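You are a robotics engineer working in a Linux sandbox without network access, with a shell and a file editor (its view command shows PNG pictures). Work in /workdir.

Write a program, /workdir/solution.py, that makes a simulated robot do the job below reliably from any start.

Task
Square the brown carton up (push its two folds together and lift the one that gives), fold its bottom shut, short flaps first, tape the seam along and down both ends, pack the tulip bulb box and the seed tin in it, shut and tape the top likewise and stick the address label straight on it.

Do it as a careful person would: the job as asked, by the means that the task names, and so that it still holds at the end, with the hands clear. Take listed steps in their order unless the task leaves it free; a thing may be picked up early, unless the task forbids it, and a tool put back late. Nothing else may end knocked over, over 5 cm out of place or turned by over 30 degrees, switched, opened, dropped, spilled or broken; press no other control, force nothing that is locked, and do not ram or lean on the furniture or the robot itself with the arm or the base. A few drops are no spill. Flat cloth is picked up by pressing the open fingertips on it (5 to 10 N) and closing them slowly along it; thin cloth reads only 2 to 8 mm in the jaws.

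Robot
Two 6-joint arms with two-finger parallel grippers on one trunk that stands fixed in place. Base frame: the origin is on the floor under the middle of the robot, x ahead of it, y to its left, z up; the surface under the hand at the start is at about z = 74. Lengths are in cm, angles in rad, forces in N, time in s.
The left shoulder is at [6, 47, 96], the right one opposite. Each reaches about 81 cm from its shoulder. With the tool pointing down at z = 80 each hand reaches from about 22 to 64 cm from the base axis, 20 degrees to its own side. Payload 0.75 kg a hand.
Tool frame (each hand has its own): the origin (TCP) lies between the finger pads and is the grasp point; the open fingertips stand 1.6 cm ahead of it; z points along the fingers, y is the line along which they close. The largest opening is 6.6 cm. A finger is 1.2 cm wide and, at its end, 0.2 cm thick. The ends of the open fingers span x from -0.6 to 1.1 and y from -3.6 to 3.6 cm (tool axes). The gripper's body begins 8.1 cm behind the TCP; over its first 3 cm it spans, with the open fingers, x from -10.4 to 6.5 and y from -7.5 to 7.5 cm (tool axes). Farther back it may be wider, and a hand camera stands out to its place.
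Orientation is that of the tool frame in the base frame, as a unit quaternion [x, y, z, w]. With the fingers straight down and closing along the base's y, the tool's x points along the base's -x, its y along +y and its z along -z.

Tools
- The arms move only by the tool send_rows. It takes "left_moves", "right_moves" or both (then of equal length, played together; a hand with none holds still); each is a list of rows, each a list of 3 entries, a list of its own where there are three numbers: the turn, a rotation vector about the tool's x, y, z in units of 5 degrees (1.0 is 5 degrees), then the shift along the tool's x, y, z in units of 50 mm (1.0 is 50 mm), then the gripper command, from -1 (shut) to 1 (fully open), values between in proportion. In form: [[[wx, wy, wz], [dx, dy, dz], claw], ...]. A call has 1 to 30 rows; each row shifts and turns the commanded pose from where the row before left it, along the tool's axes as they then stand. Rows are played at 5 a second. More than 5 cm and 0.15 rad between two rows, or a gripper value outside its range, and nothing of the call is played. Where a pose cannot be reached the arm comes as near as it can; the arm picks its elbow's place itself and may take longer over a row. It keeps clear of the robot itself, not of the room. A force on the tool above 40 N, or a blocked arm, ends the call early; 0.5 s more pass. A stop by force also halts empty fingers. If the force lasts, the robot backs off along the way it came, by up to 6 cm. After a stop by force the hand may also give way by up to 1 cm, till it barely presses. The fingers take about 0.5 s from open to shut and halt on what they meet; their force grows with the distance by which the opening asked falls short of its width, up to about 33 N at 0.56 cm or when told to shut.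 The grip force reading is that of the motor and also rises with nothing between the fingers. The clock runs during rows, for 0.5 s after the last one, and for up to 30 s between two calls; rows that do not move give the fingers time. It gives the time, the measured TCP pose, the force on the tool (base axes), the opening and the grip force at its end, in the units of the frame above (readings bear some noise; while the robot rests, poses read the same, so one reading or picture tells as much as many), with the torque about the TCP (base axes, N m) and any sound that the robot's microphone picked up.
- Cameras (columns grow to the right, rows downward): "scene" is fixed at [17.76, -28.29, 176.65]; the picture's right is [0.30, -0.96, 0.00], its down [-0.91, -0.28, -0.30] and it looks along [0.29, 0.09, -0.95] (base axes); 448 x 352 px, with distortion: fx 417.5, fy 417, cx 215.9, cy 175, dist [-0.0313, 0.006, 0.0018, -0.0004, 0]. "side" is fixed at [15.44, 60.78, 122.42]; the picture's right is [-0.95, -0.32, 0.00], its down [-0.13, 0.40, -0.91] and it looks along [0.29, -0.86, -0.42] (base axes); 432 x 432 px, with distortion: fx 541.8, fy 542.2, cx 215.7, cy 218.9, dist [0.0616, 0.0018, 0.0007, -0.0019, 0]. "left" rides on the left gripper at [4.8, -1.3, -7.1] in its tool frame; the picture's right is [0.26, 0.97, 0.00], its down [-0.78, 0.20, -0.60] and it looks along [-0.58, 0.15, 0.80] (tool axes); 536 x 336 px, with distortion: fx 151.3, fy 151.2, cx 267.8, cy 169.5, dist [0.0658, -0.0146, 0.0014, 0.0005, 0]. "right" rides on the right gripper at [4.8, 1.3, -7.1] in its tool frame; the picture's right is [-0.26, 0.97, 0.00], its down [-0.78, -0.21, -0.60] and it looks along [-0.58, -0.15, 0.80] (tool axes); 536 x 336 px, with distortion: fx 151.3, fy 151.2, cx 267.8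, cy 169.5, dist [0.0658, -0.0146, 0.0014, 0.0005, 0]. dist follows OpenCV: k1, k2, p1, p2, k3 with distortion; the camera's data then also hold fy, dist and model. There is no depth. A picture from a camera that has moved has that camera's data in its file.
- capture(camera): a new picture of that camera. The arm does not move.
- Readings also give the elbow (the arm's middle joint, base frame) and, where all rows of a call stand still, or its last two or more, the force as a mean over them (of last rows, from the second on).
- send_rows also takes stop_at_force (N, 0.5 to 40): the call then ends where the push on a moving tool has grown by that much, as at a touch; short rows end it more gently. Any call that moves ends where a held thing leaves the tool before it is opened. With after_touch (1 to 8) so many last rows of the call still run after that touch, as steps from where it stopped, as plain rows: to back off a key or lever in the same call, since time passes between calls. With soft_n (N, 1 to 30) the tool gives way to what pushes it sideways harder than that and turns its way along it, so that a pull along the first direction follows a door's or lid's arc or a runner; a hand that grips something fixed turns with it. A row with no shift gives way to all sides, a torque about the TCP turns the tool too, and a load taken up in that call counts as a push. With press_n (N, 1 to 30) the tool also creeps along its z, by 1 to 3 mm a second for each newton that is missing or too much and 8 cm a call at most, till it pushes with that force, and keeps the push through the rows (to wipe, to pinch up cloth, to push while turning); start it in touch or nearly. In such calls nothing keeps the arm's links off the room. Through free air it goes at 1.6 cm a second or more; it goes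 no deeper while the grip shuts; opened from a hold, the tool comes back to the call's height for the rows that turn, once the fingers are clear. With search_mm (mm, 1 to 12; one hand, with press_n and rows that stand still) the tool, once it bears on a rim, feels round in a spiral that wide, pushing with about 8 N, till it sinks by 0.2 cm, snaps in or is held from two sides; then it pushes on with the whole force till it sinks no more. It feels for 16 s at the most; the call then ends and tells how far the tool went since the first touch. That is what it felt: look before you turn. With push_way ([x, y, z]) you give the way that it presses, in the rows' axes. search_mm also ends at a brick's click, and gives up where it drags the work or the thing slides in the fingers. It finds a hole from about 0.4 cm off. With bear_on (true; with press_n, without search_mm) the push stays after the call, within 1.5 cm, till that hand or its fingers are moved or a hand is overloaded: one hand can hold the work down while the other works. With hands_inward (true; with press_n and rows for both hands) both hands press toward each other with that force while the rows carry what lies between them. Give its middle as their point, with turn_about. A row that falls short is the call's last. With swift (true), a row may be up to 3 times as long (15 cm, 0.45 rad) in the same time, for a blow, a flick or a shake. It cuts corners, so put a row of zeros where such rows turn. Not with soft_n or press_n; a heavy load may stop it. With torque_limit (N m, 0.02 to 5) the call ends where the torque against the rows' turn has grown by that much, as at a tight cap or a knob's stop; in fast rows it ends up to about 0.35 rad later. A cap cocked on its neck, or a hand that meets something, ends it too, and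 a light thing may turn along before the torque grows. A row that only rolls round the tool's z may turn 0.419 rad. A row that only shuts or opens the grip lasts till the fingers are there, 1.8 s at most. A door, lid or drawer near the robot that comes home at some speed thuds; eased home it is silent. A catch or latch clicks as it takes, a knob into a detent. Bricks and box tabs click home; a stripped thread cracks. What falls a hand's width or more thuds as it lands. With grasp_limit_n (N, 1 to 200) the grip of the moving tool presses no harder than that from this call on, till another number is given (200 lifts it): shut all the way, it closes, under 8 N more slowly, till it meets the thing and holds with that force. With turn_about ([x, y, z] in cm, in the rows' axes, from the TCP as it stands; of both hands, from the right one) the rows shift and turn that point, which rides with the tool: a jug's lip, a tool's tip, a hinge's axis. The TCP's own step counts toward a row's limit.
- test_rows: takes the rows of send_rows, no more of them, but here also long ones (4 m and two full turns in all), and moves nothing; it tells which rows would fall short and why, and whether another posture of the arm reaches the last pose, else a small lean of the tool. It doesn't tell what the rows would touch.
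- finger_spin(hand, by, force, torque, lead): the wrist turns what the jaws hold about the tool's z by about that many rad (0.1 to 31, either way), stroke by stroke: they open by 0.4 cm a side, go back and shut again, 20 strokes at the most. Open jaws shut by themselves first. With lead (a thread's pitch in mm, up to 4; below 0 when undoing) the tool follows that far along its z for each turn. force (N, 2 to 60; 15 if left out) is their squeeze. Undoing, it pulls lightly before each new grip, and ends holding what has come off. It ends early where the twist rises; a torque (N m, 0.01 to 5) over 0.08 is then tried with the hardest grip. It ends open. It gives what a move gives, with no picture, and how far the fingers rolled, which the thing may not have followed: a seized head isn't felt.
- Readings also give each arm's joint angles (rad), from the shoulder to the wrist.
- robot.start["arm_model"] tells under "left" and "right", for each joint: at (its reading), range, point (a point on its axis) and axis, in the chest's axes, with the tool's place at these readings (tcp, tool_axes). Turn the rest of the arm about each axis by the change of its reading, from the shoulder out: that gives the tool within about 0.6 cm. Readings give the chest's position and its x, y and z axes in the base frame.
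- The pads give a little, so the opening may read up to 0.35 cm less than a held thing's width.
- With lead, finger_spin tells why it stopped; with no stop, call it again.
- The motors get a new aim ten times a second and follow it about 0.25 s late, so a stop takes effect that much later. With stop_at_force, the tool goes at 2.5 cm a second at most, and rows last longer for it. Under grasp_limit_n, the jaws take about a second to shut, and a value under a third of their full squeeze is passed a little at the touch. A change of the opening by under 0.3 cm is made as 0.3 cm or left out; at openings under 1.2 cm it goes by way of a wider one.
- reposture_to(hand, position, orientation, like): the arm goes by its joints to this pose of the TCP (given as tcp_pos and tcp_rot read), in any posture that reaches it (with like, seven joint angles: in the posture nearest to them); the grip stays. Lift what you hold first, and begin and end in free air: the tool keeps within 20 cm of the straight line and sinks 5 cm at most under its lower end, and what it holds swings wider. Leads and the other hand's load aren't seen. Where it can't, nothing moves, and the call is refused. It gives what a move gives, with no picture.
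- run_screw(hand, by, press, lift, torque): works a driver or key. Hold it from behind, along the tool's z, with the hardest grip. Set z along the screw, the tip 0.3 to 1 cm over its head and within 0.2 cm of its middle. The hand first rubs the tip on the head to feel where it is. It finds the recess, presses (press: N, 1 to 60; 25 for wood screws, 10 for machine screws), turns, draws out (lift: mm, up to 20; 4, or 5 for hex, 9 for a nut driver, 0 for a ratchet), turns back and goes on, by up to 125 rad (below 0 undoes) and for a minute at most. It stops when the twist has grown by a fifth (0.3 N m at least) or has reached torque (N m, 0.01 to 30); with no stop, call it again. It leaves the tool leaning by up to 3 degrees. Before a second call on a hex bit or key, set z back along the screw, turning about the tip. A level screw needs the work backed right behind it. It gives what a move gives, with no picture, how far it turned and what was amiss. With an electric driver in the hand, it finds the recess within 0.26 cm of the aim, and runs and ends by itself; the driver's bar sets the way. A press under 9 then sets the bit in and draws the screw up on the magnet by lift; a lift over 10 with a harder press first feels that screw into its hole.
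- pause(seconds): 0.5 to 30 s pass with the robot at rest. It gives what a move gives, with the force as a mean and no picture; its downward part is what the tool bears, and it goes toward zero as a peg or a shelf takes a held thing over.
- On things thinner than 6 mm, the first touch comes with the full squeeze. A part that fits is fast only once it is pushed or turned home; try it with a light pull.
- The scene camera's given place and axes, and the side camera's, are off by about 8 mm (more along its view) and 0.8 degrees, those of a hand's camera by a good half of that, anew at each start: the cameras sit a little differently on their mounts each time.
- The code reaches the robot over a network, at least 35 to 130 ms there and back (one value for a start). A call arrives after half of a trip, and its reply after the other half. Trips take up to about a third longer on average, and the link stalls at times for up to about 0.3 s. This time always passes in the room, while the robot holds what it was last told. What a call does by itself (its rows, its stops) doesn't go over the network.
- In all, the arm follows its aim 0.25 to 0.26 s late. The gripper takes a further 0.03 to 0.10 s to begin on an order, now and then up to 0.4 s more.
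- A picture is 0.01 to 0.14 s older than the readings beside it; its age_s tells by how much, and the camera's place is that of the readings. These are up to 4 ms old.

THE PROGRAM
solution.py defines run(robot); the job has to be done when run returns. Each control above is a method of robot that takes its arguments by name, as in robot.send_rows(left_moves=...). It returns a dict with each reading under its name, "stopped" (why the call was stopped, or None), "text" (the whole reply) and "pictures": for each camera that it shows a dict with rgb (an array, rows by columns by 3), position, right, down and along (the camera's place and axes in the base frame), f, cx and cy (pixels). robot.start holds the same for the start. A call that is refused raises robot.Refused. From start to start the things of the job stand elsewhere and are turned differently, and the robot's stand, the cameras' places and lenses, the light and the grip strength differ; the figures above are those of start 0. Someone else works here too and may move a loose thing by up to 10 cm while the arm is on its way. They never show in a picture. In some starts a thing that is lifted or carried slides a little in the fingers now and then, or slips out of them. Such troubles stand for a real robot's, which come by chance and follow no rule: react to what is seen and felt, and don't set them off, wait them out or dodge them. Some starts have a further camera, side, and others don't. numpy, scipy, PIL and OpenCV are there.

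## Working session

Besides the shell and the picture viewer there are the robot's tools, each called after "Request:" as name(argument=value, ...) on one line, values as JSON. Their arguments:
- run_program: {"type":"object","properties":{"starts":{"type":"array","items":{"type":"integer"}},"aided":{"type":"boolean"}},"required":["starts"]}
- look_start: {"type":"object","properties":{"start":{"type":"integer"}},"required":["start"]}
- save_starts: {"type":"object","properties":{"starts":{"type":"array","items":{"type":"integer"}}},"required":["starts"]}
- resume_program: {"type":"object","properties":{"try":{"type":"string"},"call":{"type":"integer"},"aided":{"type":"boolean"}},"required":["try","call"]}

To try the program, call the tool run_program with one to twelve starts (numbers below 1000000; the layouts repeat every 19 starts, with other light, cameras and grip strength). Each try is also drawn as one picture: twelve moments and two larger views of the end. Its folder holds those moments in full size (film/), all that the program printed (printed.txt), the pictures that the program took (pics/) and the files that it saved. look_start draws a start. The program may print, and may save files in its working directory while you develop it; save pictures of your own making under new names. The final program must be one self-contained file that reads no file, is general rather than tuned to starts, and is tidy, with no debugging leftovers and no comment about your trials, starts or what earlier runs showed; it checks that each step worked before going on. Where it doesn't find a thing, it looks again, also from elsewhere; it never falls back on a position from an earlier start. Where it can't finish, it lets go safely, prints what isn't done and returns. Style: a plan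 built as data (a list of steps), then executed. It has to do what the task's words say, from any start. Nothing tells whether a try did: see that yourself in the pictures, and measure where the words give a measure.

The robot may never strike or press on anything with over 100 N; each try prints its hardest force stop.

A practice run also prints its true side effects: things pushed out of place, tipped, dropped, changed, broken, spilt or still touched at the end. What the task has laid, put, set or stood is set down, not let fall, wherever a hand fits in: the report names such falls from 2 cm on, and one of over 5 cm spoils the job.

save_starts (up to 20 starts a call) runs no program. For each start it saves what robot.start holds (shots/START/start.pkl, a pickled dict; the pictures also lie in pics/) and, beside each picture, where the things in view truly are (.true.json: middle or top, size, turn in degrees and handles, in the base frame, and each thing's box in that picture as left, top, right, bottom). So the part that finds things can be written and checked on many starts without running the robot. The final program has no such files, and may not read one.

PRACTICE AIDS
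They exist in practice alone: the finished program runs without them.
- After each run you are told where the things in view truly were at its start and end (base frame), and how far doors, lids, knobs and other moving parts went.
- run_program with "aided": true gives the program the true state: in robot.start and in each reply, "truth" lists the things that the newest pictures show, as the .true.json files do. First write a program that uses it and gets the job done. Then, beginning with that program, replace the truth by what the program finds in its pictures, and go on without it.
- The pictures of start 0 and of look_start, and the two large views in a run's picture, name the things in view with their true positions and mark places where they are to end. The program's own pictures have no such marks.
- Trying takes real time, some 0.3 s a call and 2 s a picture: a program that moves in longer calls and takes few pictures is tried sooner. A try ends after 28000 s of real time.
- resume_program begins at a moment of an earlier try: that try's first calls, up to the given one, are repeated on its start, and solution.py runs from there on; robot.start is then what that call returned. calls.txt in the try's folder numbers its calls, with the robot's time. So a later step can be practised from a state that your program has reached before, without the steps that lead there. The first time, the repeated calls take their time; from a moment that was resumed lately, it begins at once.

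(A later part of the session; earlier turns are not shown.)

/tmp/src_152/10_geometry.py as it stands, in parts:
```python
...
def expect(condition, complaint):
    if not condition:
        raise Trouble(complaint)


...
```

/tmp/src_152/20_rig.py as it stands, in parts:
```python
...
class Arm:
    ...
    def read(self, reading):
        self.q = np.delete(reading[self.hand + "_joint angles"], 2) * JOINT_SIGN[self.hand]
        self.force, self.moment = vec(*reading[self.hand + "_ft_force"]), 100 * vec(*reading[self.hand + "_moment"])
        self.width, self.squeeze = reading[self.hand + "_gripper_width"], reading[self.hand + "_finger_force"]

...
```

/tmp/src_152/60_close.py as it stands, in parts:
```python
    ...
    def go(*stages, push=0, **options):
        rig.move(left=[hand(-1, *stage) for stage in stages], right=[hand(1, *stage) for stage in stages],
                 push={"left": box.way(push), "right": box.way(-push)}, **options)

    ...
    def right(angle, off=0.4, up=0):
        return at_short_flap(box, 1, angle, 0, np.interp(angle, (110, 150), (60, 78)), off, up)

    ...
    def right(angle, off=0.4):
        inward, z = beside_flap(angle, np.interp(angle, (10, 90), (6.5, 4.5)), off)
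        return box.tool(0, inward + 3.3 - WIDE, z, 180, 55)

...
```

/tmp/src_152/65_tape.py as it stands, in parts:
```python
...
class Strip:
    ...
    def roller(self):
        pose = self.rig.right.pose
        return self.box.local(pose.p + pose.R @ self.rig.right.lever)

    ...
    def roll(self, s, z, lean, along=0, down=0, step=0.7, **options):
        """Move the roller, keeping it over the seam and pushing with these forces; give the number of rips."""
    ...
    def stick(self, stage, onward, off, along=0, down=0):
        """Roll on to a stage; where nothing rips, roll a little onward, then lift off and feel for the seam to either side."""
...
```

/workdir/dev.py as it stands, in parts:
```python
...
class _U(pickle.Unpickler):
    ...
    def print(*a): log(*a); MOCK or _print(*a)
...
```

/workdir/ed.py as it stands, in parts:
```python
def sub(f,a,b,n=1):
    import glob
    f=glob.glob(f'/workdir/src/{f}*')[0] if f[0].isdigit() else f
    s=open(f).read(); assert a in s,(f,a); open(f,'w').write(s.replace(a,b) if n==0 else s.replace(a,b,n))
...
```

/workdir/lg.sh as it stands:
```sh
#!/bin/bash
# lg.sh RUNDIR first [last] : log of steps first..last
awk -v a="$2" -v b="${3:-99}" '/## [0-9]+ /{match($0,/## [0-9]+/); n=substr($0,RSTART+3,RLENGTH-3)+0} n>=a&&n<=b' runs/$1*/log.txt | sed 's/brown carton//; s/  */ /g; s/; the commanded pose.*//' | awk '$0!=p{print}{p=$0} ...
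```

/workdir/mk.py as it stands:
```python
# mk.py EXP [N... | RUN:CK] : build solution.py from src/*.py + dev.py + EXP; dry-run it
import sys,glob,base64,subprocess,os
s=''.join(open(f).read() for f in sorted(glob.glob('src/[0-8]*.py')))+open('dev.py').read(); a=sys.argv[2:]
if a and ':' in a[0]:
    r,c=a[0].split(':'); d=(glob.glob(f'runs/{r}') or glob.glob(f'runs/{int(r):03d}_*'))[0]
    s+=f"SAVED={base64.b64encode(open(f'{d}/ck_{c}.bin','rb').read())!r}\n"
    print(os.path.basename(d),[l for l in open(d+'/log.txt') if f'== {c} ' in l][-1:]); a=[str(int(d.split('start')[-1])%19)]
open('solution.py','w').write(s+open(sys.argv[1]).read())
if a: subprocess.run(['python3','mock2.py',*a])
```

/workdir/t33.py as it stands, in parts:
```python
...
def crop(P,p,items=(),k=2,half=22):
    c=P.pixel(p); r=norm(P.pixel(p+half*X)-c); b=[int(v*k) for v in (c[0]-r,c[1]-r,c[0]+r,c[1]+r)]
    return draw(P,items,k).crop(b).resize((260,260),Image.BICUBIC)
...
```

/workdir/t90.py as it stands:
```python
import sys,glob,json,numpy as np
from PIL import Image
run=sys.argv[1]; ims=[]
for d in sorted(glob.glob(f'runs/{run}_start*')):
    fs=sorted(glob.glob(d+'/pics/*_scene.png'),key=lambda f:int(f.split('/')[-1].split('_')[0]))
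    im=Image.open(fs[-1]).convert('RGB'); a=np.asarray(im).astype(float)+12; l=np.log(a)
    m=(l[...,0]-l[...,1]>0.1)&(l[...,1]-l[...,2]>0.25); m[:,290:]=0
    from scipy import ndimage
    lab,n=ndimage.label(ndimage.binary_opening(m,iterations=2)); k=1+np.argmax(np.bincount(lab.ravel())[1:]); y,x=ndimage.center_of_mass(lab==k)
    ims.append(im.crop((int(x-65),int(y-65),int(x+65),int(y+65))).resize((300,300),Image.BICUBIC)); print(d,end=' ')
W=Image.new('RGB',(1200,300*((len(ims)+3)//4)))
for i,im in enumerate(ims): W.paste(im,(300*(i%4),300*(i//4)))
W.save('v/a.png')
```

View /workdir/v/tops153.png

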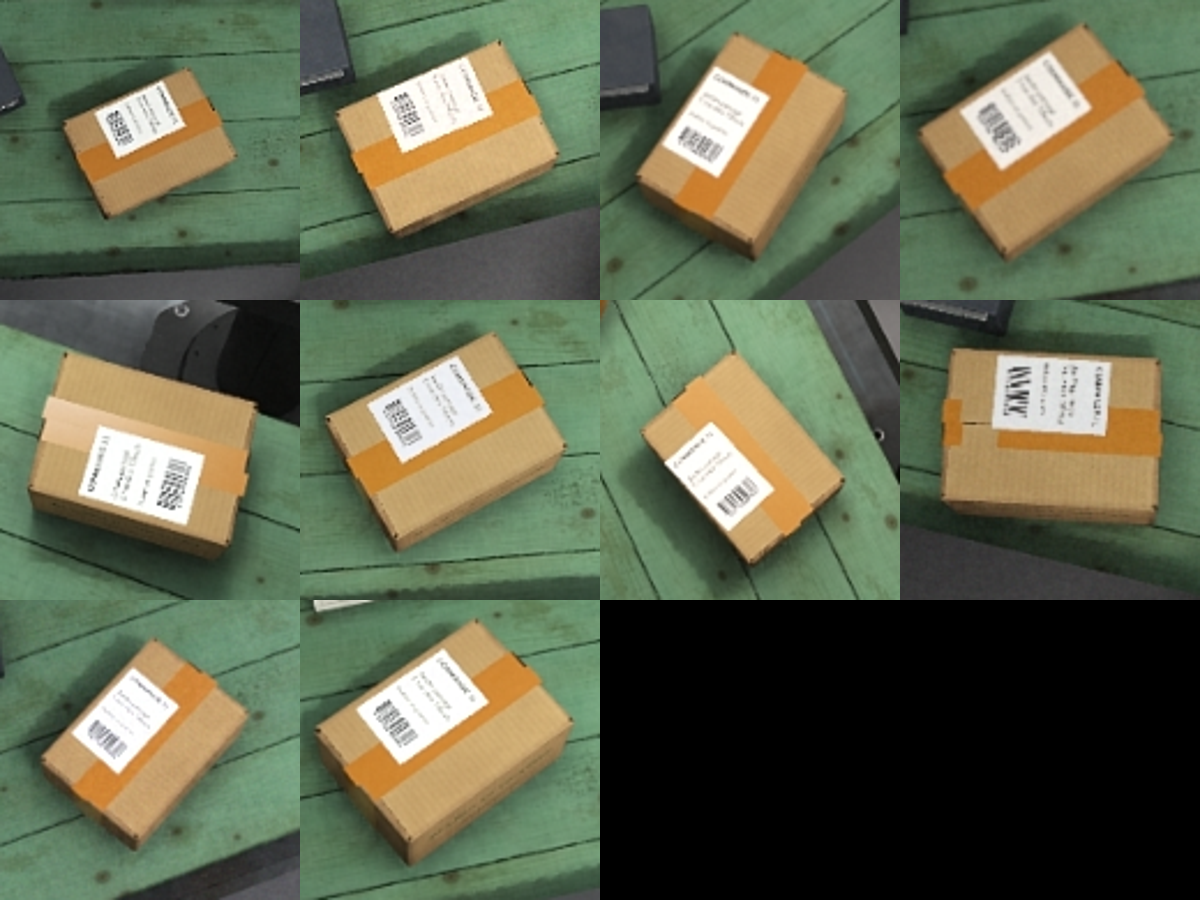

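View /workdir/v/bottoms.png

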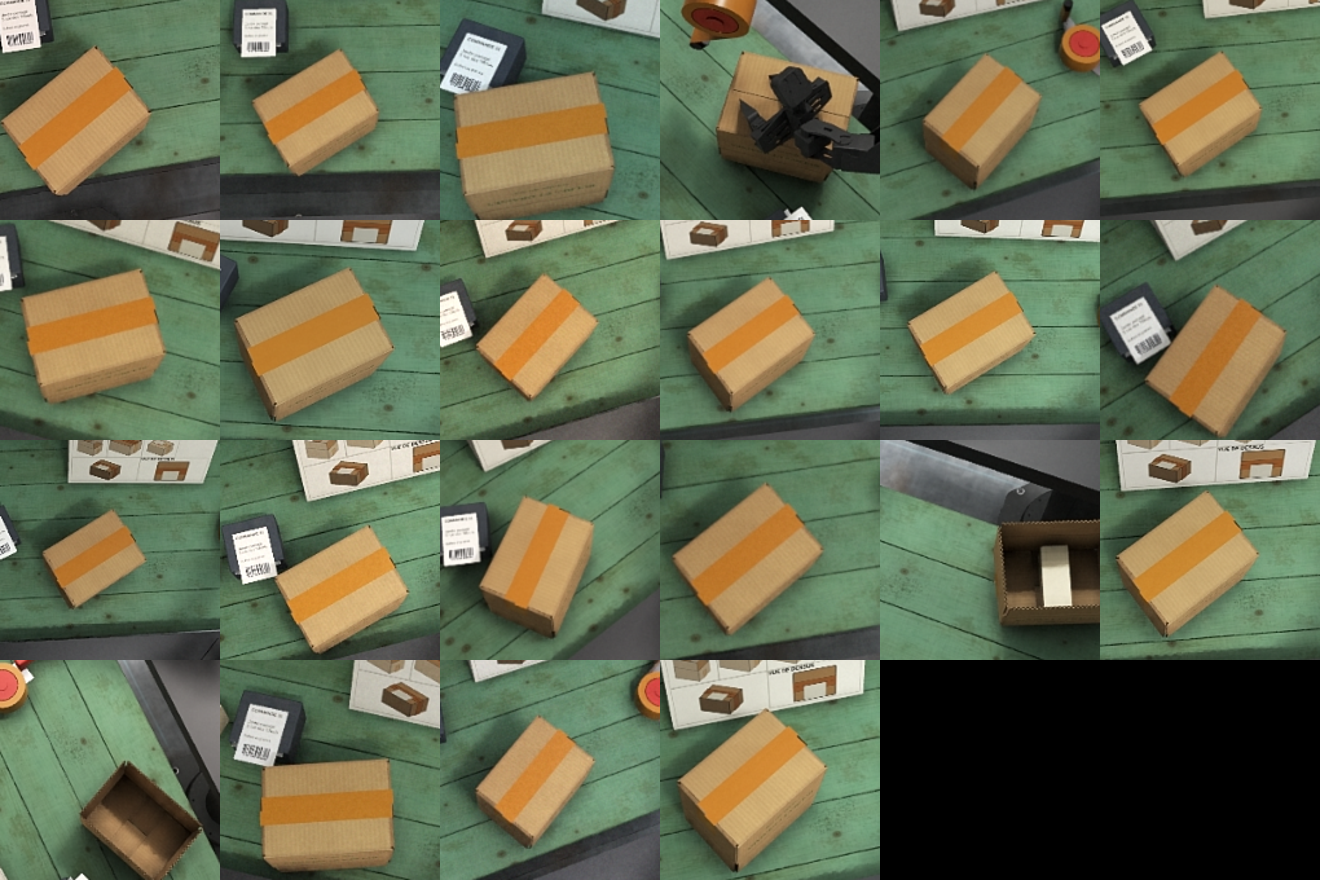

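```bash
cd /workdir; sed -n '/^class Strip/,$p' src/65_tape.py; grep -n -A22 "def shades" src/30_camera.py
```

```text
class Strip:
    """Lays one strip: up the left end, along the seam, down the right end. Each 2 cm that stick are heard to rip."""

    WALL, TOP = LONG + CARD / 2 + ROLLER_RADIUS, CARD / 2 + ROLLER_RADIUS
    APPROACH = (20, 6, -20, -6), (8, 6, -15, -8), (-12, 5, -8, -8), (-15.5, 3, -5, -6)
    ASIDE = -1.4, 1.4, -3, 3

    def __init__(self, job):
        self.job, self.rig, self.box = job, job.rig, job.box
        self.stage, self.width = (-15, -5, 0), job.rig.right.width
        self.line = self.side = 0.0  # where the seam has been felt to be, and how far the arm has to aim off it

    def hand(self, *stage):
        return with_gun(self.job.held, self.box, *stage)

    @property
    def roller(self):
        pose = self.rig.right.pose
        return self.box.local(pose.p + pose.R @ self.rig.right.lever)

    @property
    def lag(self):
        """How far the roller has given way, told by how far the handle has forced the jaws apart."""
        return np.interp(self.rig.right.width - self.width, (0.01, 0.04, 0.8), (0.6, 1.7, 7.5))

    def roll(self, s, z, lean, along=0, down=0, step=0.7, **options):
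        """Move the roller, keeping it over the seam and pushing with these forces; give the number of rips."""
        stages = np.linspace(self.stage, (s, z, lean), int(abs(lean - self.stage[2]) / 6) + 2)[1:]
        self.stage, self.rig.heard = stages[-1], ""
        self.rig.move(right=[self.hand(*stage, self.line + self.side) for stage in stages], step=step,
                      push={"right": self.box.way(along, 0, -down)}, **options)
        self.side = np.clip(self.side + 0.5 * (self.line - self.roller[1]), -1.2, 1.2)
        self.job.trace("roller")
        return self.rig.heard.count("rip")

    def stick(self, stage, onward, off, along=0, down=0):
        """Roll on to a stage; where nothing rips, roll a little onward, then lift off and feel for the seam to either side."""
        if self.roll(*stage, along, down):
            return
        stage, middle = vec(*stage) + (*onward, 0), self.line
        for by in (*self.ASIDE, None):
            if self.roll(*stage, 1.3 * along, 1.3 * down, hold=1):
                return
            expect(by and "snap" not in self.rig.heard, "the tape does not stick")
            if self.roll(*stage + (*off, 0)):
                self.roll(*stage, along, down)
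                return
            self.line = middle + by
            self.roll(*stage + (*off, 0))

    def start(self):
        arm = self.rig.right
        self.rig.move(step=2.5, right=[self.hand(*stage) for stage in (*self.APPROACH, (-15.5, -2, 0, -2), self.stage)])
        for self.line in (0, *self.ASIDE):
            self.roll(-14, -5, -2, step=1.5)
            self.rig.settle("right", within=0.2)
            self.roll(-self.WALL - 0.5, -5, -2)
            bite, rips, free = 2.2, 0, arm.moment  # the gun gives way in the pinch
            for z in (-5, -4.5, -3.9):
                rips += self.roll(bite - self.WALL, z, 1, 5, hold=int(not rips))
                force = abs((arm.moment - free) @ arm.pose.R[:, 2]) / arm.lever[0]
                bite += np.clip(0.5 * (5 - force), 0, 0.8) * (not rips)
            rips = rips or self.roll(-self.WALL - 1, -3.9, -2)
            if rips:
                break
        expect(rips, "the tape did not stick to the left end")
        if rips < 2:
            self.stick((bite - self.WALL, -3, 1), (0, 0.5), (-3.2, 0), 5)
        self.roll(bite - self.WALL, -1.2, 1, 5)
        self.roll(0.8 - self.WALL, -0.3, -2, 2)
        for s in (0.6 - self.WALL, -9):
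            self.roll(s, self.TOP + 0.6, -4)

    def run_along(self):
        """The left hand makes way only once the tape has taken on both flaps."""
        force = 9
        self.roll(-9.4, self.TOP - 0.2, -4, 0, force, hold=1)
        expect(self.roller[2] > self.TOP - 1.2, "the roller is not on the carton")
        for s in np.linspace(-7.1, 6.7, 6):
            self.stick((s, self.TOP - 0.2, -6), (0.6, 0), (0, 1.2), 1, force)
            expect(self.lag < 3, "the roller has stuck")
            force = np.clip(force + 0.5 * (6 - self.rig.right.force[2]), 5, 16)
            if self.job.holding == across_seam:
                self.job.holding = beside_seam
                shift_hold(self.rig, "left", [round_gun(self.box), beside_seam(self.box)], 20, grip=-1)
        self.roll(9.4, self.TOP - 0.2, -6, 1, force)
        self.roll(10, self.TOP + 0.3, -8)
        self.roll(self.WALL + 1.5, self.TOP + 1, -70, step=2.5)

    def finish(self):
        z = self.lag - 1.3
        self.roll(self.WALL + 1.7, z, -90, step=2)
        self.stick((self.WALL, z, -90), (-0.4, -0.5), (1.8, 0), -6)
        for z in np.arange(self.stage[1] - 0.6, -6, -0.6):
            ripped = self.roll(self.stage[0], z, -90, -7)
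            if self.roller[2] - self.lag < (-3.1 if ripped else -5):
                break
        for lean in (-50, -40, -32, -24, -16):
            give = self.lag - 0.6
            self.roll(self.WALL - 0.5 * give * cos(lean), -4.3 - give * sin(lean), lean, -4, step=2)
            if "snap" in self.rig.heard:
                break
        self.rig.move(right=[self.hand(self.WALL + 6, -3, lean), self.hand(*self.APPROACH[0])], step=1.5, push={"right": 0 * Z})
        expect("snap" in self.rig.heard, "the blade did not cut the tape")

    def withdraw(self):
        """Take the gun off the carton from wherever it is."""
        stages = [stage for stage in self.APPROACH[::-1] if stage[0] > min(self.roller[0], 20) - 7]
        self.rig.move(right=[self.hand(*stage) for stage in stages], step=2, push={"right": 0 * Z})


def return_gun(job):
    """Stand the gun on its nose and lower the handle till it lies as it lay."""
    rig, gun = job.rig, job.places["gun"]
    reach = (NOSE - job.held.R[:, 0] @ (PINCH * Z - job.held.p)) * X

    def hand(dip, pitch, az, up=0):
        pinch = gun.at(NOSE) + (up + 0.8 * sin(dip)) * Z - aim(gun.yaw + az, dip - 90) @ reach
        R = aim(gun.yaw + az, pitch)
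        return Pose(pinch - PINCH * R[:, 2], R)

    def way(pitch, az):
        return [*[hand(66, 66 - job.slant, az, up) for up in (8, 2)],
                *[hand(dip, np.interp(dip, (0, 66), (pitch, 66 - job.slant)), np.interp(dip, (0, 30), (0.3 * az, az)))
                  for dip in range(66, -1, -11)]]

    Strip(job).withdraw()
    path = best_way(rig.right, (way(pitch, az) for az in (0, 15, 30) for pitch in (70, 52, 90)), onward=True)
    rig.move(right=path[:2], step=2.5)
    rig.settle("right", within=0.3)
    job.trace("gun")
    rig.right.bear()
    rig.move(right=path[2:], step=1.5)
    job.trace("gun")
    rig.jaws(rows=4, right=0.6)
    job.held = None
    rig.move(right=shifted(rig.right.target, 14 * Z))
    rig.park("right")
34:    def shades(self):
35-        """For each kind of surface, how much each pixel looks like it, from -1 to 1."""
36-        red, green, blue = np.moveaxis(self.log, -1, 0)
37-        warm, yellow, light = red - green, green - blue, (self.log - TABLE_COLOUR).mean(-1)
38-
39-        def shade(*terms):
40-            return np.clip(np.min(terms, 0), -1, 1).astype(np.float32)
41-
42-        colourless = shade((warm + 0.13) / 0.1, (0.16 - warm) / 0.08, (0.21 - yellow) / 0.1)
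43-        return {"card": shade((warm + 0.02) / 0.15, (yellow - 0.18) / 0.12),
44-                "lit card": shade((warm + 0.02) / 0.15, (light - 0.05) / 0.3),
45-                "red": shade((warm - 0.35) / 0.2, (0.36 - yellow) / 0.2),
46-                "grey": shade((warm + 0.16) / 0.06, (0.12 - warm) / 0.06, (0.13 - yellow) / 0.06, (0.05 - light) / 0.15),
47-                "metal": shade(colourless, (light + 0.12) / 0.2),
48-                "pale": shade(colourless, (light - 0.05) / 0.25),
49-                "paper": shade(colourless, (light - 0.3) / 0.3)}
50-
51-    def nudge(self, by):
52-        self.p, self.R = self.p + by[:3], rot(by[3:]) @ self.R
53-
54-    def pixel(self, points):
55-        local = (np.asarray(points) - self.p) @ self.R
56-        x, y = np.moveaxis(local[..., :2] / np.maximum(local[..., 2:], 1e-3), -1, 0)
```

```bash
cd /workdir && ls runs/153_start374/pics | grep png | tail -22 | tr '\n' ' '; grep -n "capture" runs/153_start374/calls.txt | tail -16 | cut -d: -f2 | tr '\n' ';'
```

```text
413_scene.png 437_scene.png 445_left.png 459_scene.png 467_left.png 480_scene.png 502_scene.png 516_scene.png 532_scene.png 578_scene.png 601_scene.png 612_scene.png 623_scene.png 624_left.png 627_scene.png 628_left.png 631_scene.png 632_left.png 687_scene.png 702_scene.png 706_scene.png 736_scene.png 464 821.4 s capture;478 844.9 s capture;494 871.4 s capture;539 948.6 s capture;562 978.4 s capture;573 994.1 s capture;584 1016.0 s capture;585 1016.2 s capture;588 1023.8 s capture;589 1024.0 s capture;592 1031.6 s capture;593 1031.7 s capture;647 1125.6 s capture;662 1155.0 s capture;666 1162.8 s capture;696 1206.9 s capture;
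```

```bash
cd /workdir && python3 - <<'EOF'
from PIL import Image
import glob
d='runs/153_start374/pics/'
W=Image.new('RGB',(1200,300))
W.paste(Image.open(d+'687_scene.png').convert('RGB').crop((110,110,290,290)).resize((300,300),Image.BICUBIC),(0,0))
for i,(r,n,lo) in enumerate((('152_start345',362,1),('153_start358',399,-1),('153_start360',401,-1))):
    fs=sorted(glob.glob(f'runs/{r}/pics/*_scene.png'),key=lambda f:int(f.split('/')[-1][:3])); ns=[int(f.split('/')[-1][:3]) for f in fs]
    k=[j for j in range(1,len(ns)) if ns[j]-ns[j-1]>=48 and 300<ns[j]<480][0]; print(r,ns[k-1:k+2])
    W.paste(Image.open(fs[k]).convert('RGB').crop((90,30,390,330)),(300*(i+1),0))
W.save('v/a.png')
EOF
sed -n 593,647p runs/153_start374/calls.txt | awk '{printf "%s:%.1f ",$1,$2-p; p=$2}'
```

```text
152_start345 [274, 322, 344]
153_start358 [299, 354, 378]
153_start360 [327, 377, 401]
593:1031.7 594:1.8 595:5.9 596:1.1 597:1.0 598:1.1 599:1.1 600:1.0 601:1.5 602:0.8 603:0.8 604:1.7 605:1.0 606:1.5 607:1.5 608:1.2 609:1.6 610:1.1 611:3.2 612:1.1 613:1.2 614:1.3 615:1.4 616:1.1 617:1.4 618:1.6 619:1.5 620:1.5 621:1.4 622:1.3 623:4.8 624:2.3 625:1.3 626:0.9 627:0.8 628:0.9 629:0.8 630:3.5 631:1.7 632:3.8 633:2.2 634:1.1 635:4.7 636:1.0 637:0.8 638:3.3 639:1.1 640:1.1 641:1.0 642:5.9 643:1.6 644:1.7 645:1.7 646:2.0 647:0.2 
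```

View /workdir/v/a.png

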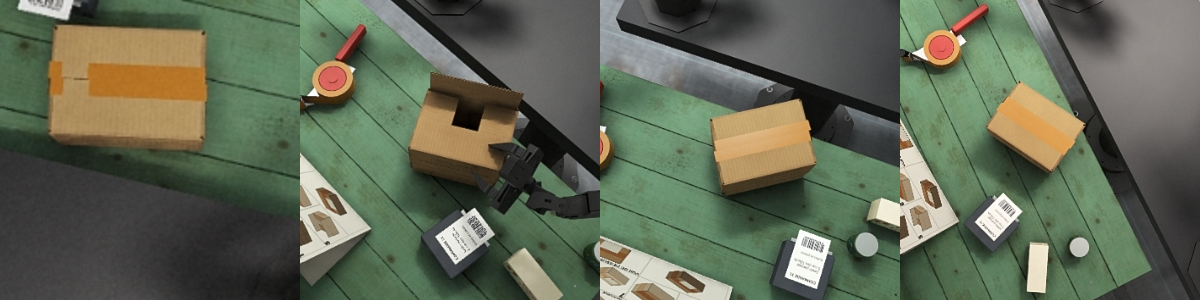

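```bash
cd /workdir && W=120 ./lg.sh 151_start336 22 22 | head -32; cat > t94.py <<'EOF'
import re,glob,sys
for f in sorted(sum([glob.glob(f'runs/{r}_start*/log.txt') for r in sys.argv[1:]],[])):
    t=open(f).read(); s=f.split('/')[1][-3:]
    for n in (12,22):
        for m in re.finditer(rf'## {n} .*?\n(.*?)(?=## \d+ |\Z)',t,re.S):
            c=[l.count('RIP') for l in m.group(1).split('\n') if 'Mz' in l]
            s+=' '+''.join(map(str,c)).replace('0','.')+f'={m.group(1).count("RIP")}'
    print(s)
EOF
python3 t94.py 151 137
```

```text
## 22 tape the top
 [-14. -0. -5.] [-13.7 -0.4 -6.3] [-4. 2. -5.] 2.19 Mz 4
 [-12.6 0.2 -5. ] [-12.4 0. -5.2] [-9. 4. -3.] 2.19 Mz 6
RIP [-9.9 0.2 -5. ] [-9.8 0.1 -5.1] [-12. 3. -3.] 2.32 Mz -54
SNAP, RIP [-9.9 0.1 -4.5] [-9.7 0.1 -4.4] [-6. 0. -7.] 2.3 Mz -55
 [-9.9 0. -3.9] [-9.7 0.3 -3.8] [-5. 1. -7.] 2.3 Mz -51
RIP [-9.9 -0.1 -1.2] [-9.7 0. -1.1] [-6. 1. -5.] 2.3 Mz -48
 [-11.3 -0.1 -0.3] [-11.1 0. 0.3] [-7. 2. -1.] 2.23 Mz 4
 [-11.5 -0.1 2. ] [-11.5 -0.3 2.3] [-2. 1. -6.] 2.19 Mz 10
 [-9. 0. 2.] [-8.9 -0.2 2.1] [-8. 3. -1.] 2.19 Mz 4
RIP [-9.4 0.2 1.2] [-9.5 -0.2 1.7] [-2. 2. 6.] 2.19 Mz 12
RIP [-7.1 0.3 1.2] [-7.2 -0.1 1.7] [-5. 3. 6.] 2.19 Mz -2
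RIP [-4.3 0.3 1.2] [-4.4 -0.1 1.7] [-4. 4. 5.] 2.19 Mz 2
RIP [-1.6 0.4 1.2] [-1.7 0.1 1.8] [-5. 2. 5.] 2.19 Mz -1
RIP [1.2 0.3 1.2] [ 1.2 -0.1 1.7] [-5. 2. 4.] 2.19 Mz 0
RIP [3.9 0.4 1.2] [3.8 0.1 1.7] [-4. 2. 6.] 2.19 Mz -2
RIP [6.7 0.3 1.2] [ 6.6 -0. 1.8] [-4. 1. 4.] 2.19 Mz 0
RIP [9.4 0.4 1.2] [ 9.5 -0.1 1.7] [-3. 2. 6.] 2.19 Mz 2
 [10. 0.4 1.7] [10.1 0.1 2.2] [-2. 3. -3.] 2.19 Mz 7
 [13.6 0.4 2.4] [13.7 0.2 2.5] [-2. -2. -4.] 2.19 Mz 21
 [13.8 0.3 -0.7] [14. 0.4 -0.7] [-2. -1. -2.] 2.19 Mz 23
RIP [12.1 0.1 -0.7] [12.1 -0.3 -0.7] [ 9. 1. -8.] 2.3 Mz 35
 [12.1 0.2 -1.3] [12.1 0. -1.3] [ 5. -2. -1.] 2.3 Mz 32
RIP [12.1 0.2 -1.9] [12. 0. -1.8] [ 3. -1. -1.] 2.3 Mz 27
 [11.6 0.2 -3. ] [10.6 -0.1 -2. ] [ 3. 3. -4.] 2.3 Mz 20
SNAP [11.5 0.2 -3.2] [10.6 0.2 -2.2] [ 3. 1. -7.] 2.3 Mz 31
== 23 call 674 t 1098
172 ...1.....1....11111111...1.1..1..=13 ..1.11...11111111...1..1...=13
174 ..1.11...11111111..=11 ..11.1.....1111111...1.1..1...=13 ..1.11....1111111...11..1...=13
176 ..1...11....1211111...1.1..1..=14 ..1.11....2111111...11...1...=14
178 ..1.11...11111111...1.1..1..=14 ..21.1.1..1111111...1.1..1..=15
180 ..1.11...11211111...1...1...=14 ..1.11....1111111...1...1..=12
183 ..11.1....11111111...1..1..=13 ..1.11....1111111...1...1..=12
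185 ..11.1....1111111...11...1..=13 ..1.11....1111111...1.1..1..=13
187 ..1..11...11111111...1.1..1..=14 ...1.11....1211111...1.1..1..=14
189 ..1.11...11111111...1.1..1..=14 ..1.11....2111111...1.1..1..=14
192 ..1.11....2111111...1.1..1..=14 ..1..1.....1111111...1.1...1..=12
198 ..1.11...11111111...1.1.1..=14 ..1.11....1211111...1.1...1..=14
222 ..1..1.....1111111...11...1..=12 ..1..1.....1111111....1...1..=11
314 ..1.11...11111111...1.1...1..=14 ..11.1....1.111111...1.1..1..=13
315 ..1.11...11111111...11..1..=14 ..1.11....1111111...1.1..1..=13
316 ..1...1....11111111...1...1..=12 ..1.11....1111111...1..1...=12
318 ..1.11...11111111...1...1..=13 ..1.11.1..1111111...1...1...=13
319 ...1.11...11111111...1.....=12 ..11.1....1111111...1.1...=12
320 ..11.1....2111111...1.1..1...=14 ..11.1.....1111111...1.1...1..=13
321 ..11.1...11111111...1.1.1..=14 ..1..11....1111111...1.1..1..=13
322 ..1.11...11111111...1.1..1...=14 ..1.11....1111111...1...11=13
323 ..11.1...11111111...1.1..1..=14 ..1.11....1111111...1.1...1..=13
327 ...111...11111111...1.1.1...=14 ..12.....11111111...1.1..=13
330 ..1.11...11111111...1...1..=13 ..21.1...11111111...1.1.1..=15
336 ....111...11111111...1.......=12 ..11.1...11111111...1.1..=13
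```

```bash
cd /workdir; cat > e6.py <<'EOF'
TRACE={'roller','slide'}
def run(robot):
    go(robot,0,24)
EOF
python3 mk.py e6.py; grep -n "heard" src/*.py | cut -c1-170 | head -5; grep -h -m3 -o "'heard[^']*'" runs/151_start3*/log.txt runs/137*/log.txt | sort | uniq -c | head
```

```text
src/20_rig.py:111:        self.heard, self.moves = "", 0
src/20_rig.py:116:        self.heard += " ".join(re.findall(r"heard: (.*)", reading["text"])) + " "
src/65_tape.py:126:    """Lays one strip: up the left end, along the seam, down the right end. Each 2 cm that stick are heard to rip."""
src/65_tape.py:153:        self.stage, self.rig.heard = stages[-1], ""
src/65_tape.py:158:        return self.rig.heard.count("rip")
      1 'heard: snap, thud'
```

Request:
run_program(starts=[374], aided=true)

```text
start 374: the program ran to its end; ended at 1198 s after 792 calls; force stops 1, the hardest at 42 N; side effects: none; picture: runs/154_start374/film.png
truly, at the start (base frame, cm): brown carton middle [30.0, -22.0, 74.2], turned -90.0 degrees; tulip bulb box middle [24.3, -0.1, 77.5], turned -107.0 degrees; brown carton inside top [25.5, -22.0, 81.8], turned -90.0 degrees; seed tin middle [35.9, 10.0, 77.7], turned -171.0 degrees; address label middle [44.0, 1.5, 81.5], turned -90.0 degrees; label feeder middle [46.6, 1.5, 77.7], turned -90.0 degrees; brown carton back top flap middle [38.9, -37.0, 75.1], turned to 0.0 degrees (shut 90.0, open 0.0); brown carton back wall middle [30.0, -37.0, 75.1], turned to 178.0 degrees (shut 90.0, open 0.0); brown carton right wall middle [30.0, -40.0, 74.4], turned to 2.0 degrees (shut 90.0, open 0.0); brown carton left wall middle [30.0, -19.0, 74.8], turned to 2.0 degrees (shut 90.0, open 0.0); brown carton back bottom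 flap middle [21.1, -37.0, 75.1], turned to 0.0 degrees (shut 90.0, open 0.0); brown carton left bottom flap middle [21.5, -19.0, 74.8], turned to 0.0 degrees (shut 90.0, open 0.0); brown carton right bottom flap middle [21.5, -40.0, 74.4], turned to -0.0 degrees (shut 90.0, open 0.0); brown carton left top flap middle [38.5, -19.0, 74.8], turned to 0.0 degrees (shut 90.0, open 0.0); brown carton front top flap middle [38.9, -22.0, 74.2], turned to 0.0 degrees (shut 90.0, open 0.0); red tape gun middle [33.9, -60.1, 76.9], turned 10.0 degrees
truly, at the end (base frame, cm): brown carton middle [37.2, -12.1, 79.2], turned -79.0 degrees; tulip bulb box middle [29.9, -13.5, 78.0], turned 6.0 degrees; brown carton inside top [29.7, -13.5, 74.8], turned -79.0 degrees; seed tin middle [29.9, -7.4, 78.5], turned -75.0 degrees; address label middle [44.0, 1.5, 81.5], turned -90.0 degrees; red tape gun middle [33.3, -60.0, 76.9], turned 13.0 degrees
truly, parts that move: brown carton back top flap turns from 90 (shut) to 0 (open) degrees: 0 at the start, -0.9 to 90.3 on the way, 90.2 at the end; brown carton back wall turns from 90 (shut) to 0 (open) degrees: 178 at the start, 45 to 178 on the way, 90.4 at the end; brown carton right wall turns from 90 (shut) to 0 (open) degrees: 2 at the start, 2 to 135 on the way, 89.6 at the end; brown carton left wall turns from 90 (shut) to 0 (open) degrees: 2 at the start, 2 to 135 on the way, 89.6 at the end; brown carton back bottom flap turns from 90 (shut) to 0 (open) degrees: 0 at the start, -15.4 to 90.3 on the way, 90 at the end; brown carton left bottom flap turns from 90 (shut) to 0 (open) degrees: 0 at the start, 0 to 98.8 on the way, 89.7 at the end; brown carton right bottom flap turns from 90 (shut) to 0 (open) degrees: -0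 at the start, -0 to 133.3 on the way, 89.7 at the end; brown carton left top flap turns from 90 (shut) to 0 (open) degrees: 0 at the start, -2.7 to 94.5 on the way, 90 at the end
Trouble with 'slide the flat carton to where there is room': stopped in row 3 (right hand): the force on the tool passed its limit at 42 N (the readings are from after the stop); the commanded pose is now the measured one
Trouble with 'square the carton up': the lying carton is not to be seen
```

```bash
cd /workdir && W=135 ./lg.sh 154_start374 22 22 | sed -n 14,36p; grep "^== 2[12]" runs/154_start374/log.txt; python3 t90.py 154
```

```text
 [-11.3 -0.1 -0.3] [-11. 0.1 -0.2] [-5. 2. -3.] 2.2 true [-11.7 0.3 0.2] lean -4 Mz -5
 L [ 6.6 -0.8 0.6] [ 7. 3. 20.] box [-0.1 -0.3 -5.2] yaw -0 ez 0.00 bB90 bT90 fT90 lB90 lT90 rB90 rT90
 [-11.5 -0.1 2. ] [-11.6 -0.1 2.1] [-3. 2. -8.] 2.17 true [-11.6 0. 2.5] lean -5 Mz 7
 L [ 6.6 -0.8 0.6] [ 7. 2. 21.] box [-0.1 -0.3 -5.2] yaw -0 ez 0.00 bB90 bT90 fT90 lB90 lT90 rB90 rT90
 [-9. -0.1 2. ] [-9. -0.4 2.1] [-8. 5. -1.] 2.17 true [-9. -0.2 2.5] lean -5 Mz 6
 L [ 6.6 -0.8 0.6] [ 6. 4. 21.] box [-0.1 -0.3 -5.2] yaw -0 ez 0.00 bB90 bT90 fT90 lB90 lT90 rB90 rT90
 [-9.4 0.1 1.2] [-9.3 -0.6 1.1] [ 1. -0. -3.] 2.17 true [-9.3 -0.3 1.5] lean -5 Mz 10
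 L [ 6.6 -0.8 0.6] [ 8. 3. 20.] box [-0.1 -0.3 -5.2] yaw -0 ez 0.00 bB90 bT90 fT90 lB90 lT90 rB90 rT90
RIP [-7.1 0.4 1.2] [-6.8 -0.1 0.9] [-5. 3. 2.] 2.17 true [-6.7 0.1 1.3] lean -6 Mz 4
 L [ 6.6 -0.8 0.6] [ 7. 2. 20.] box [-0.1 -0.3 -5.2] yaw -0 ez 0.00 bB90 bT90 fT90 lB90 lT90 rB90 rT90
RIP RIP [-4.3 0.4 1.2] [-4. -0. 0.9] [-5. 3. 2.] 2.17 true [-4. 0.1 1.3] lean -6 Mz 6
 L [-0.7 6.1 0.7] [-4. -2. 20.] box [-0.1 -0.3 -5.2] yaw -0 ez 0.00 bB90 bT90 fT90 lB90 lT90 rB90 rT90
RIP [-1.6 0.4 1.2] [-1.5 -0.2 0.9] [-5. 4. 2.] 2.17 true [-1.4 -0.1 1.3] lean -6 Mz 3
 L [-0.7 6.1 0.7] [-5. -3. 21.] box [-0.1 -0.3 -5.2] yaw -0 ez 0.00 bB90 bT90 fT90 lB90 lT90 rB90 rT90
RIP [1.2 0.5 1.2] [ 1.2 -0.1 0.9] [-5. 3. 4.] 2.17 true [ 1.5 -0.3 1.3] lean -6 Mz -1
 L [-0.7 6.1 0.7] [-4. -3. 21.] box [-0.1 -0.3 -5.2] yaw -0 ez 0.00 bB90 bT90 fT90 lB90 lT90 rB90 rT90
RIP [3.9 0.6 1.2] [ 3.9 -0. 0.9] [-4. 3. 6.] 2.17 true [ 4. -0. 1.3] lean -7 Mz 1
 L [-0.7 6.1 0.7] [-3. -3. 20.] box [-0.1 -0.3 -5.2] yaw -0 ez 0.00 bB90 bT90 fT90 lB90 lT90 rB90 rT90
RIP [6.7 0.6 1.2] [ 6.7 -0. 0.9] [-4. 3. 5.] 2.17 true [ 6.7 -0. 1.3] lean -7 Mz 4
 L [-0.7 6.1 0.7] [-4. -3. 22.] box [-0.1 -0.3 -5.2] yaw -0 ez 0.00 bB90 bT90 fT90 lB90 lT90 rB90 rT90
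RIP [9.4 0.6 1.2] [ 9.6 -0. 0.9] [-3. 3. 3.] 2.17 true [ 9.8 -0. 1.3] lean -6 Mz 7
 L [-0.7 6.1 0.7] [-4. -2. 20.] box [-0.1 -0.3 -5.2] yaw -0 ez 0.00 bB90 bT90 fT90 lB90 lT90 rB90
 [10. 0.6 1.7] [10.1 0.5 2. ] [-2. 3. -3.] 2.17 true [10.3 0.4 2.4] lean -8 Mz 4
== 21 call 665 t 1061
== 22 call 686 t 1101
runs/154_start374 
```

```bash
cd /workdir && cat > t95.py <<'EOF'
import re,glob,sys
for f in sorted(sum([glob.glob(f'runs/{r}_start*/log.txt') for r in sys.argv[1:]],[])):
    t=open(f).read(); s=f.split('/')[1][-3:]
    for n in (12,22):
        for m in re.finditer(rf'## {n} .*?\n(.*?)(?=## \d+ |\Z)',t,re.S):
            s+=' |'
            for l in m.group(1).split('\n'):
                if 'Mz' in l:
                    a=[list(map(float,x.split())) for x in re.findall(r'\[([^\]]*)\]',l)[:3]]
                    if abs(a[0][2]-1.2)<0.06 and abs(a[0][0])<11: s+=f" {a[2][2]:.0f}"+'r'*('RIP' in l)
    print(s)
EOF
python3 t95.py 151 137 154
```

```text
172 | 8r 8r 6r 6r 5r 7r 4r 5r | 7r 5r 5r 5r 6r 6r 5r 7r
174 | 5r 4r 4r 4r 5r 4r 6r 3r | 3 3 4r 1r 2r 4r 5r 5r 6r | -3 3r 3r 4r 3r 5r 5r 4r
176 | 5 3r 2r 4r 6r 6r 2r 7r | -2 4r 2r 3r 6r 5r 4r 5r
178 | 0r 3r 5r 4r 4r 5r 4r 6r | -1 4r 5r 5r 5r 4r 6r 4r
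180 | 5r 4r 4r 4r 5r 5r 5r 5r | -2 1r 4r 5r 5r 4r 6r 3r
183 | -0 4r 3r 5r 3r 4r 5r 5r 5r | -4 1r 3r 4r 3r 4r 4r 4r
185 | -2 5r 4r 4r 5r 6r 4r 5r | -2 1r 4r 4r 5r 6r 4r 3r
187 | 5r 6r 6r 5r 4r 6r 5r 5r | 0 3r 5r 6r 4r 4r 6r 4r
189 | 4r 4r -1r 7r 7r 5r 6r 4r | 2 4r 4r 4r 4r 5r 6r 5r
192 | 0 4r 4r 5r 4r 5r 5r 5r | -0 2r 4r 3r 5r 5r 3r 3r
198 | 2r 4r 4r 4r 6r 5r 2r 5r | -1 4r 4r 4r 4r 3r 1r 5r
222 | 1 4r 5r 5r 5r 4r 4r 6r | -2 2r 3r 4r 4r 5r 4r 5r
314 | 3r 5r 6r 6r 4r 6r 6r 2r | -3 2r 2 4r 3r 3r 3r 5r 4r
315 | 6r 5r 5r 6r 5r 4r 5r 6r | -1 3r 5r 3r 4r 4r 4r 5r
316 | 1r 5r 4r 5r 5r 3r 4r 5r | -2 2r 3r 4r 5r 5r 4r 7r
318 | 4r 4r 3r 5r 5r 6r 6r 6r | -2 4r 3r 4r 4r 4r 5r 4r
319 | 6r 6r 6r 5r 6r 6r 5r 5r | -1 2r 2r 4r 4r 6r 6r 6r
320 | 4 5r 4r 3r 6r 5r 4r 5r | -0 2 4r 2r 3r 4r 4r 3r 5r
321 | 4r 4r 4r 5r 5r 4r 6r 3r | -1 3r 4r 3r 4r 5r 4r 6r
322 | 6r 6r 5r 4r 5r 4r 5r 5r | -1 5r 3r 3r 2r 5r 5r 4r
323 | 4r 4r 4r 5r 4r 4r 6r 5r | -2 2r 2r 3r 4r 3r 3r 3r
327 | 8r 6r 5r 6r 6r 4r 4r 6r | 7r 5r 4r 5r 4r 4r 5r 7r
330 | 6r 4r 4r 4r 4r 6r 5r 4r | 5r 4r 5r 5r 5r 6r 4r 5r
336 | 9r 9r 6r 7r 5r 5r 4r 5r | 6r 6r 5r 5r 4r 6r 4r 6r
374 | -1 0r 3r 4r 4r 4r 4r 5r | -3 2r 2r 2r 4r 6r 5r 3r
```

```bash
cd /workdir && cat > p_.py <<'EOF'
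from ed import *
sub('65','''        force = 9
        self.roll(-9.4, self.TOP - 0.2, -4, 0, force, hold=1)
        expect(self.roller[2] > self.TOP - 1.2, "the roller is not on the carton")
        for s in np.linspace(-7.1, 6.7, 6):
            self.stick((s, self.TOP - 0.2, -6), (0.6, 0), (0, 1.2), 1, force)
            expect(self.lag < 3, "the roller has stuck")
            force = np.clip(force + 0.5 * (6 - self.rig.right.force[2]), 5, 16)
''','''        def adjusted(force):
            return np.clip(force + 0.5 * (6.5 - self.rig.right.force[2]), 5, 19)

        force = 9
        for _ in range(4):
            self.roll(-9.4, self.TOP - 0.2, -4, 0, force, hold=1)
            expect(self.roller[2] > self.TOP - 1.2, "the roller is not on the carton")
            if self.rig.right.force[2] > 2:
                break
            force = adjusted(force)
        for s in np.linspace(-7.3, 9.5, 9):
            self.stick((s, self.TOP - 0.2, -6), (0.6, 0), (0, 1.2), 1, force)
            expect(self.lag < 3, "the roller has stuck")
            force = adjusted(force)
''')
sub('65','''        self.roll(9.4, self.TOP - 0.2, -6, 1, force)
''','')
EOF
python3 p_.py; sed -n 8,33p src/30_camera.py; grep -n -A8 "def sample" src/30_camera.py; grep -n -A14 "def look" src/30_camera.py; cat t33.py
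```

```text
    "left": [(-1.0, 0.35, 1.6, 0.6, 0.7, -1.85), (-0.78, 0.35, 1.4, -0.1, 1.2, -0.85),
             (-1.0, 0.7, 1.05, -0.8, 0.6, -0.7), (-0.9, 0.25, 1.6, -0.05, 1.0, 0.2),
             (-0.45, 0.05, 1.95, -0.85, 1.05, 0.9), (-1.1, 0.45, 1.25, 0.05, 1.3, 1.4),
             (-0.76, 0.3, 1.5, -0.1, 1.15, 2.1), (-0.8, 0.4, 1.35, -0.75, 0.7, 2.6)],
    "right": [(0.15, -0.24, 2.17, 0.0, 1.17, -1.9), (0.8, -0.05, 1.95, -0.1, 1.05, -1.2),
              (0.5, 0.05, 2.05, 0.85, 0.9, -0.1), (0.65, -0.05, 2.1, -0.45, 0.9, 0.5),
              (-0.05, -0.2, 2.3, 1.25, 1.4, 0.85), (-0.3, -0.2, 2.25, 1.05, 1.0, 1.4),
              (0.9, 0.5, 1.1, -0.2, 1.4, 1.65), (0.7, 0.1, 1.6, 0.0, 1.35, 2.3)]}


class Picture:
    """A picture with its camera's place."""

    covered = True  # whether the grey arms may hide something in it

    def __init__(self, data, cast=0):
        log = np.log(np.asarray(data["rgb"], np.float32) + 12)
        table = (log @ (-1, 2, -1) > 0.3) & (log[..., 1] - log[..., 0] > 0.04)
        self.cast = np.median(log[table], 0) - TABLE_COLOUR if table.mean() > 0.01 else cast
        self.log = (log - self.cast).astype(np.float32)  # with the table as the measure of the light
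        self.p = vec(*data["position"])
        self.R = frame(vec(*data["along"]), vec(*data["right"]))
        self.K = np.array([[data["f"], 0, data["cx"]], [0, data.get("fy", data["f"]), data["cy"]], [0, 0, 1]])
        self.dist = vec(*data.get("dist", [0] * 5))

    @cached_property
73:    def sample(self, image, points):
74-        """The image's values at a two-dimensional array of points."""
75-        where = np.clip(self.pixel(points), -9, 2000).astype(np.float32)
76-        return cv2.remap(image, where[..., 0], where[..., 1], cv2.INTER_LINEAR)
77-
78-
79-def floor_grid(z=TABLE, cell=CELL):
80-    x, y = np.meshgrid(np.arange(85, 10, -cell), np.arange(50, -85, -cell), indexing="ij")
81-    return np.stack([x, y, np.full_like(x, z)], -1)
201:    def look(self, camera="scene"):
202-        """A picture with its camera's true place; the same one till an arm has moved."""
203-        moves, picture = self.latest.get(camera, (None, None))
204-        if moves == self.rig.moves:
205-            return picture
206-        picture = self.capture(camera)
207-        self.latest[camera] = self.rig.moves, picture
208-        if camera == "scene":
209-            picture.nudge(self.scene_error)
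210-            picture.covered = not all(arm.parked for arm in self.rig.arms.values())
211-        else:
212-            picture.p, picture.R = self.camera(self.rig.arms[camera], self.joints(camera, picture))
213-        return picture
214-
215-    def survey(self, hand):
from t13 import *
import re
def pics(run):
    caps=[int(l.split()[0]) for l in open(f'runs/{run}/calls.txt') if 'capture' in l]
    fs=[f for f in sorted(glob.glob(f'runs/{run}/pics/*.png'),key=lambda f:int(f.split('/')[-1].split('_')[0])) if '/000_' not in f]
    return list(zip(caps,fs))
def call_of(run,step): return int(re.search(rf'== {step} call (\d+)',open(f'runs/{run}/log.txt').read()).group(1))
_E={}
def scene_at(run,n):
    """first scene picture at or after call n"""
    if run not in _E: _E[run]=getjob(run,1).eyes.scene_error
    f=[f for c,f in pics(run) if c>=n and 'scene' in f][0]; P=load(f[:-4]); P.nudge(_E[run]); P.covered=False; return P
def crop(P,p,items=(),k=2,half=22):
    c=P.pixel(p); r=norm(P.pixel(p+half*X)-c); b=[int(v*k) for v in (c[0]-r,c[1]-r,c[0]+r,c[1]+r)]
    return draw(P,items,k).crop(b).resize((260,260),Image.BICUBIC)
if __name__=='__main__':
  ims=[]
  for st in (15,16,17):
    for run in ('105_start41','105_start44','105_start46','105_start20'):
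        j=getjob(run,st); P=scene_at(run,call_of(run,st))
        ims.append(crop(P,j.box.p,half=17))
        g=j.box.world(cuboid(np.arange(-LONG,LONG,0.5),np.arange(-WIDE,WIDE,0.5),-3))[None]
        print(run,st,[(s,float((P.sample(P.shades[s],g)>0).sum()/4)) for s in ('metal','pale')])
  sheet_of(ims,4)
```

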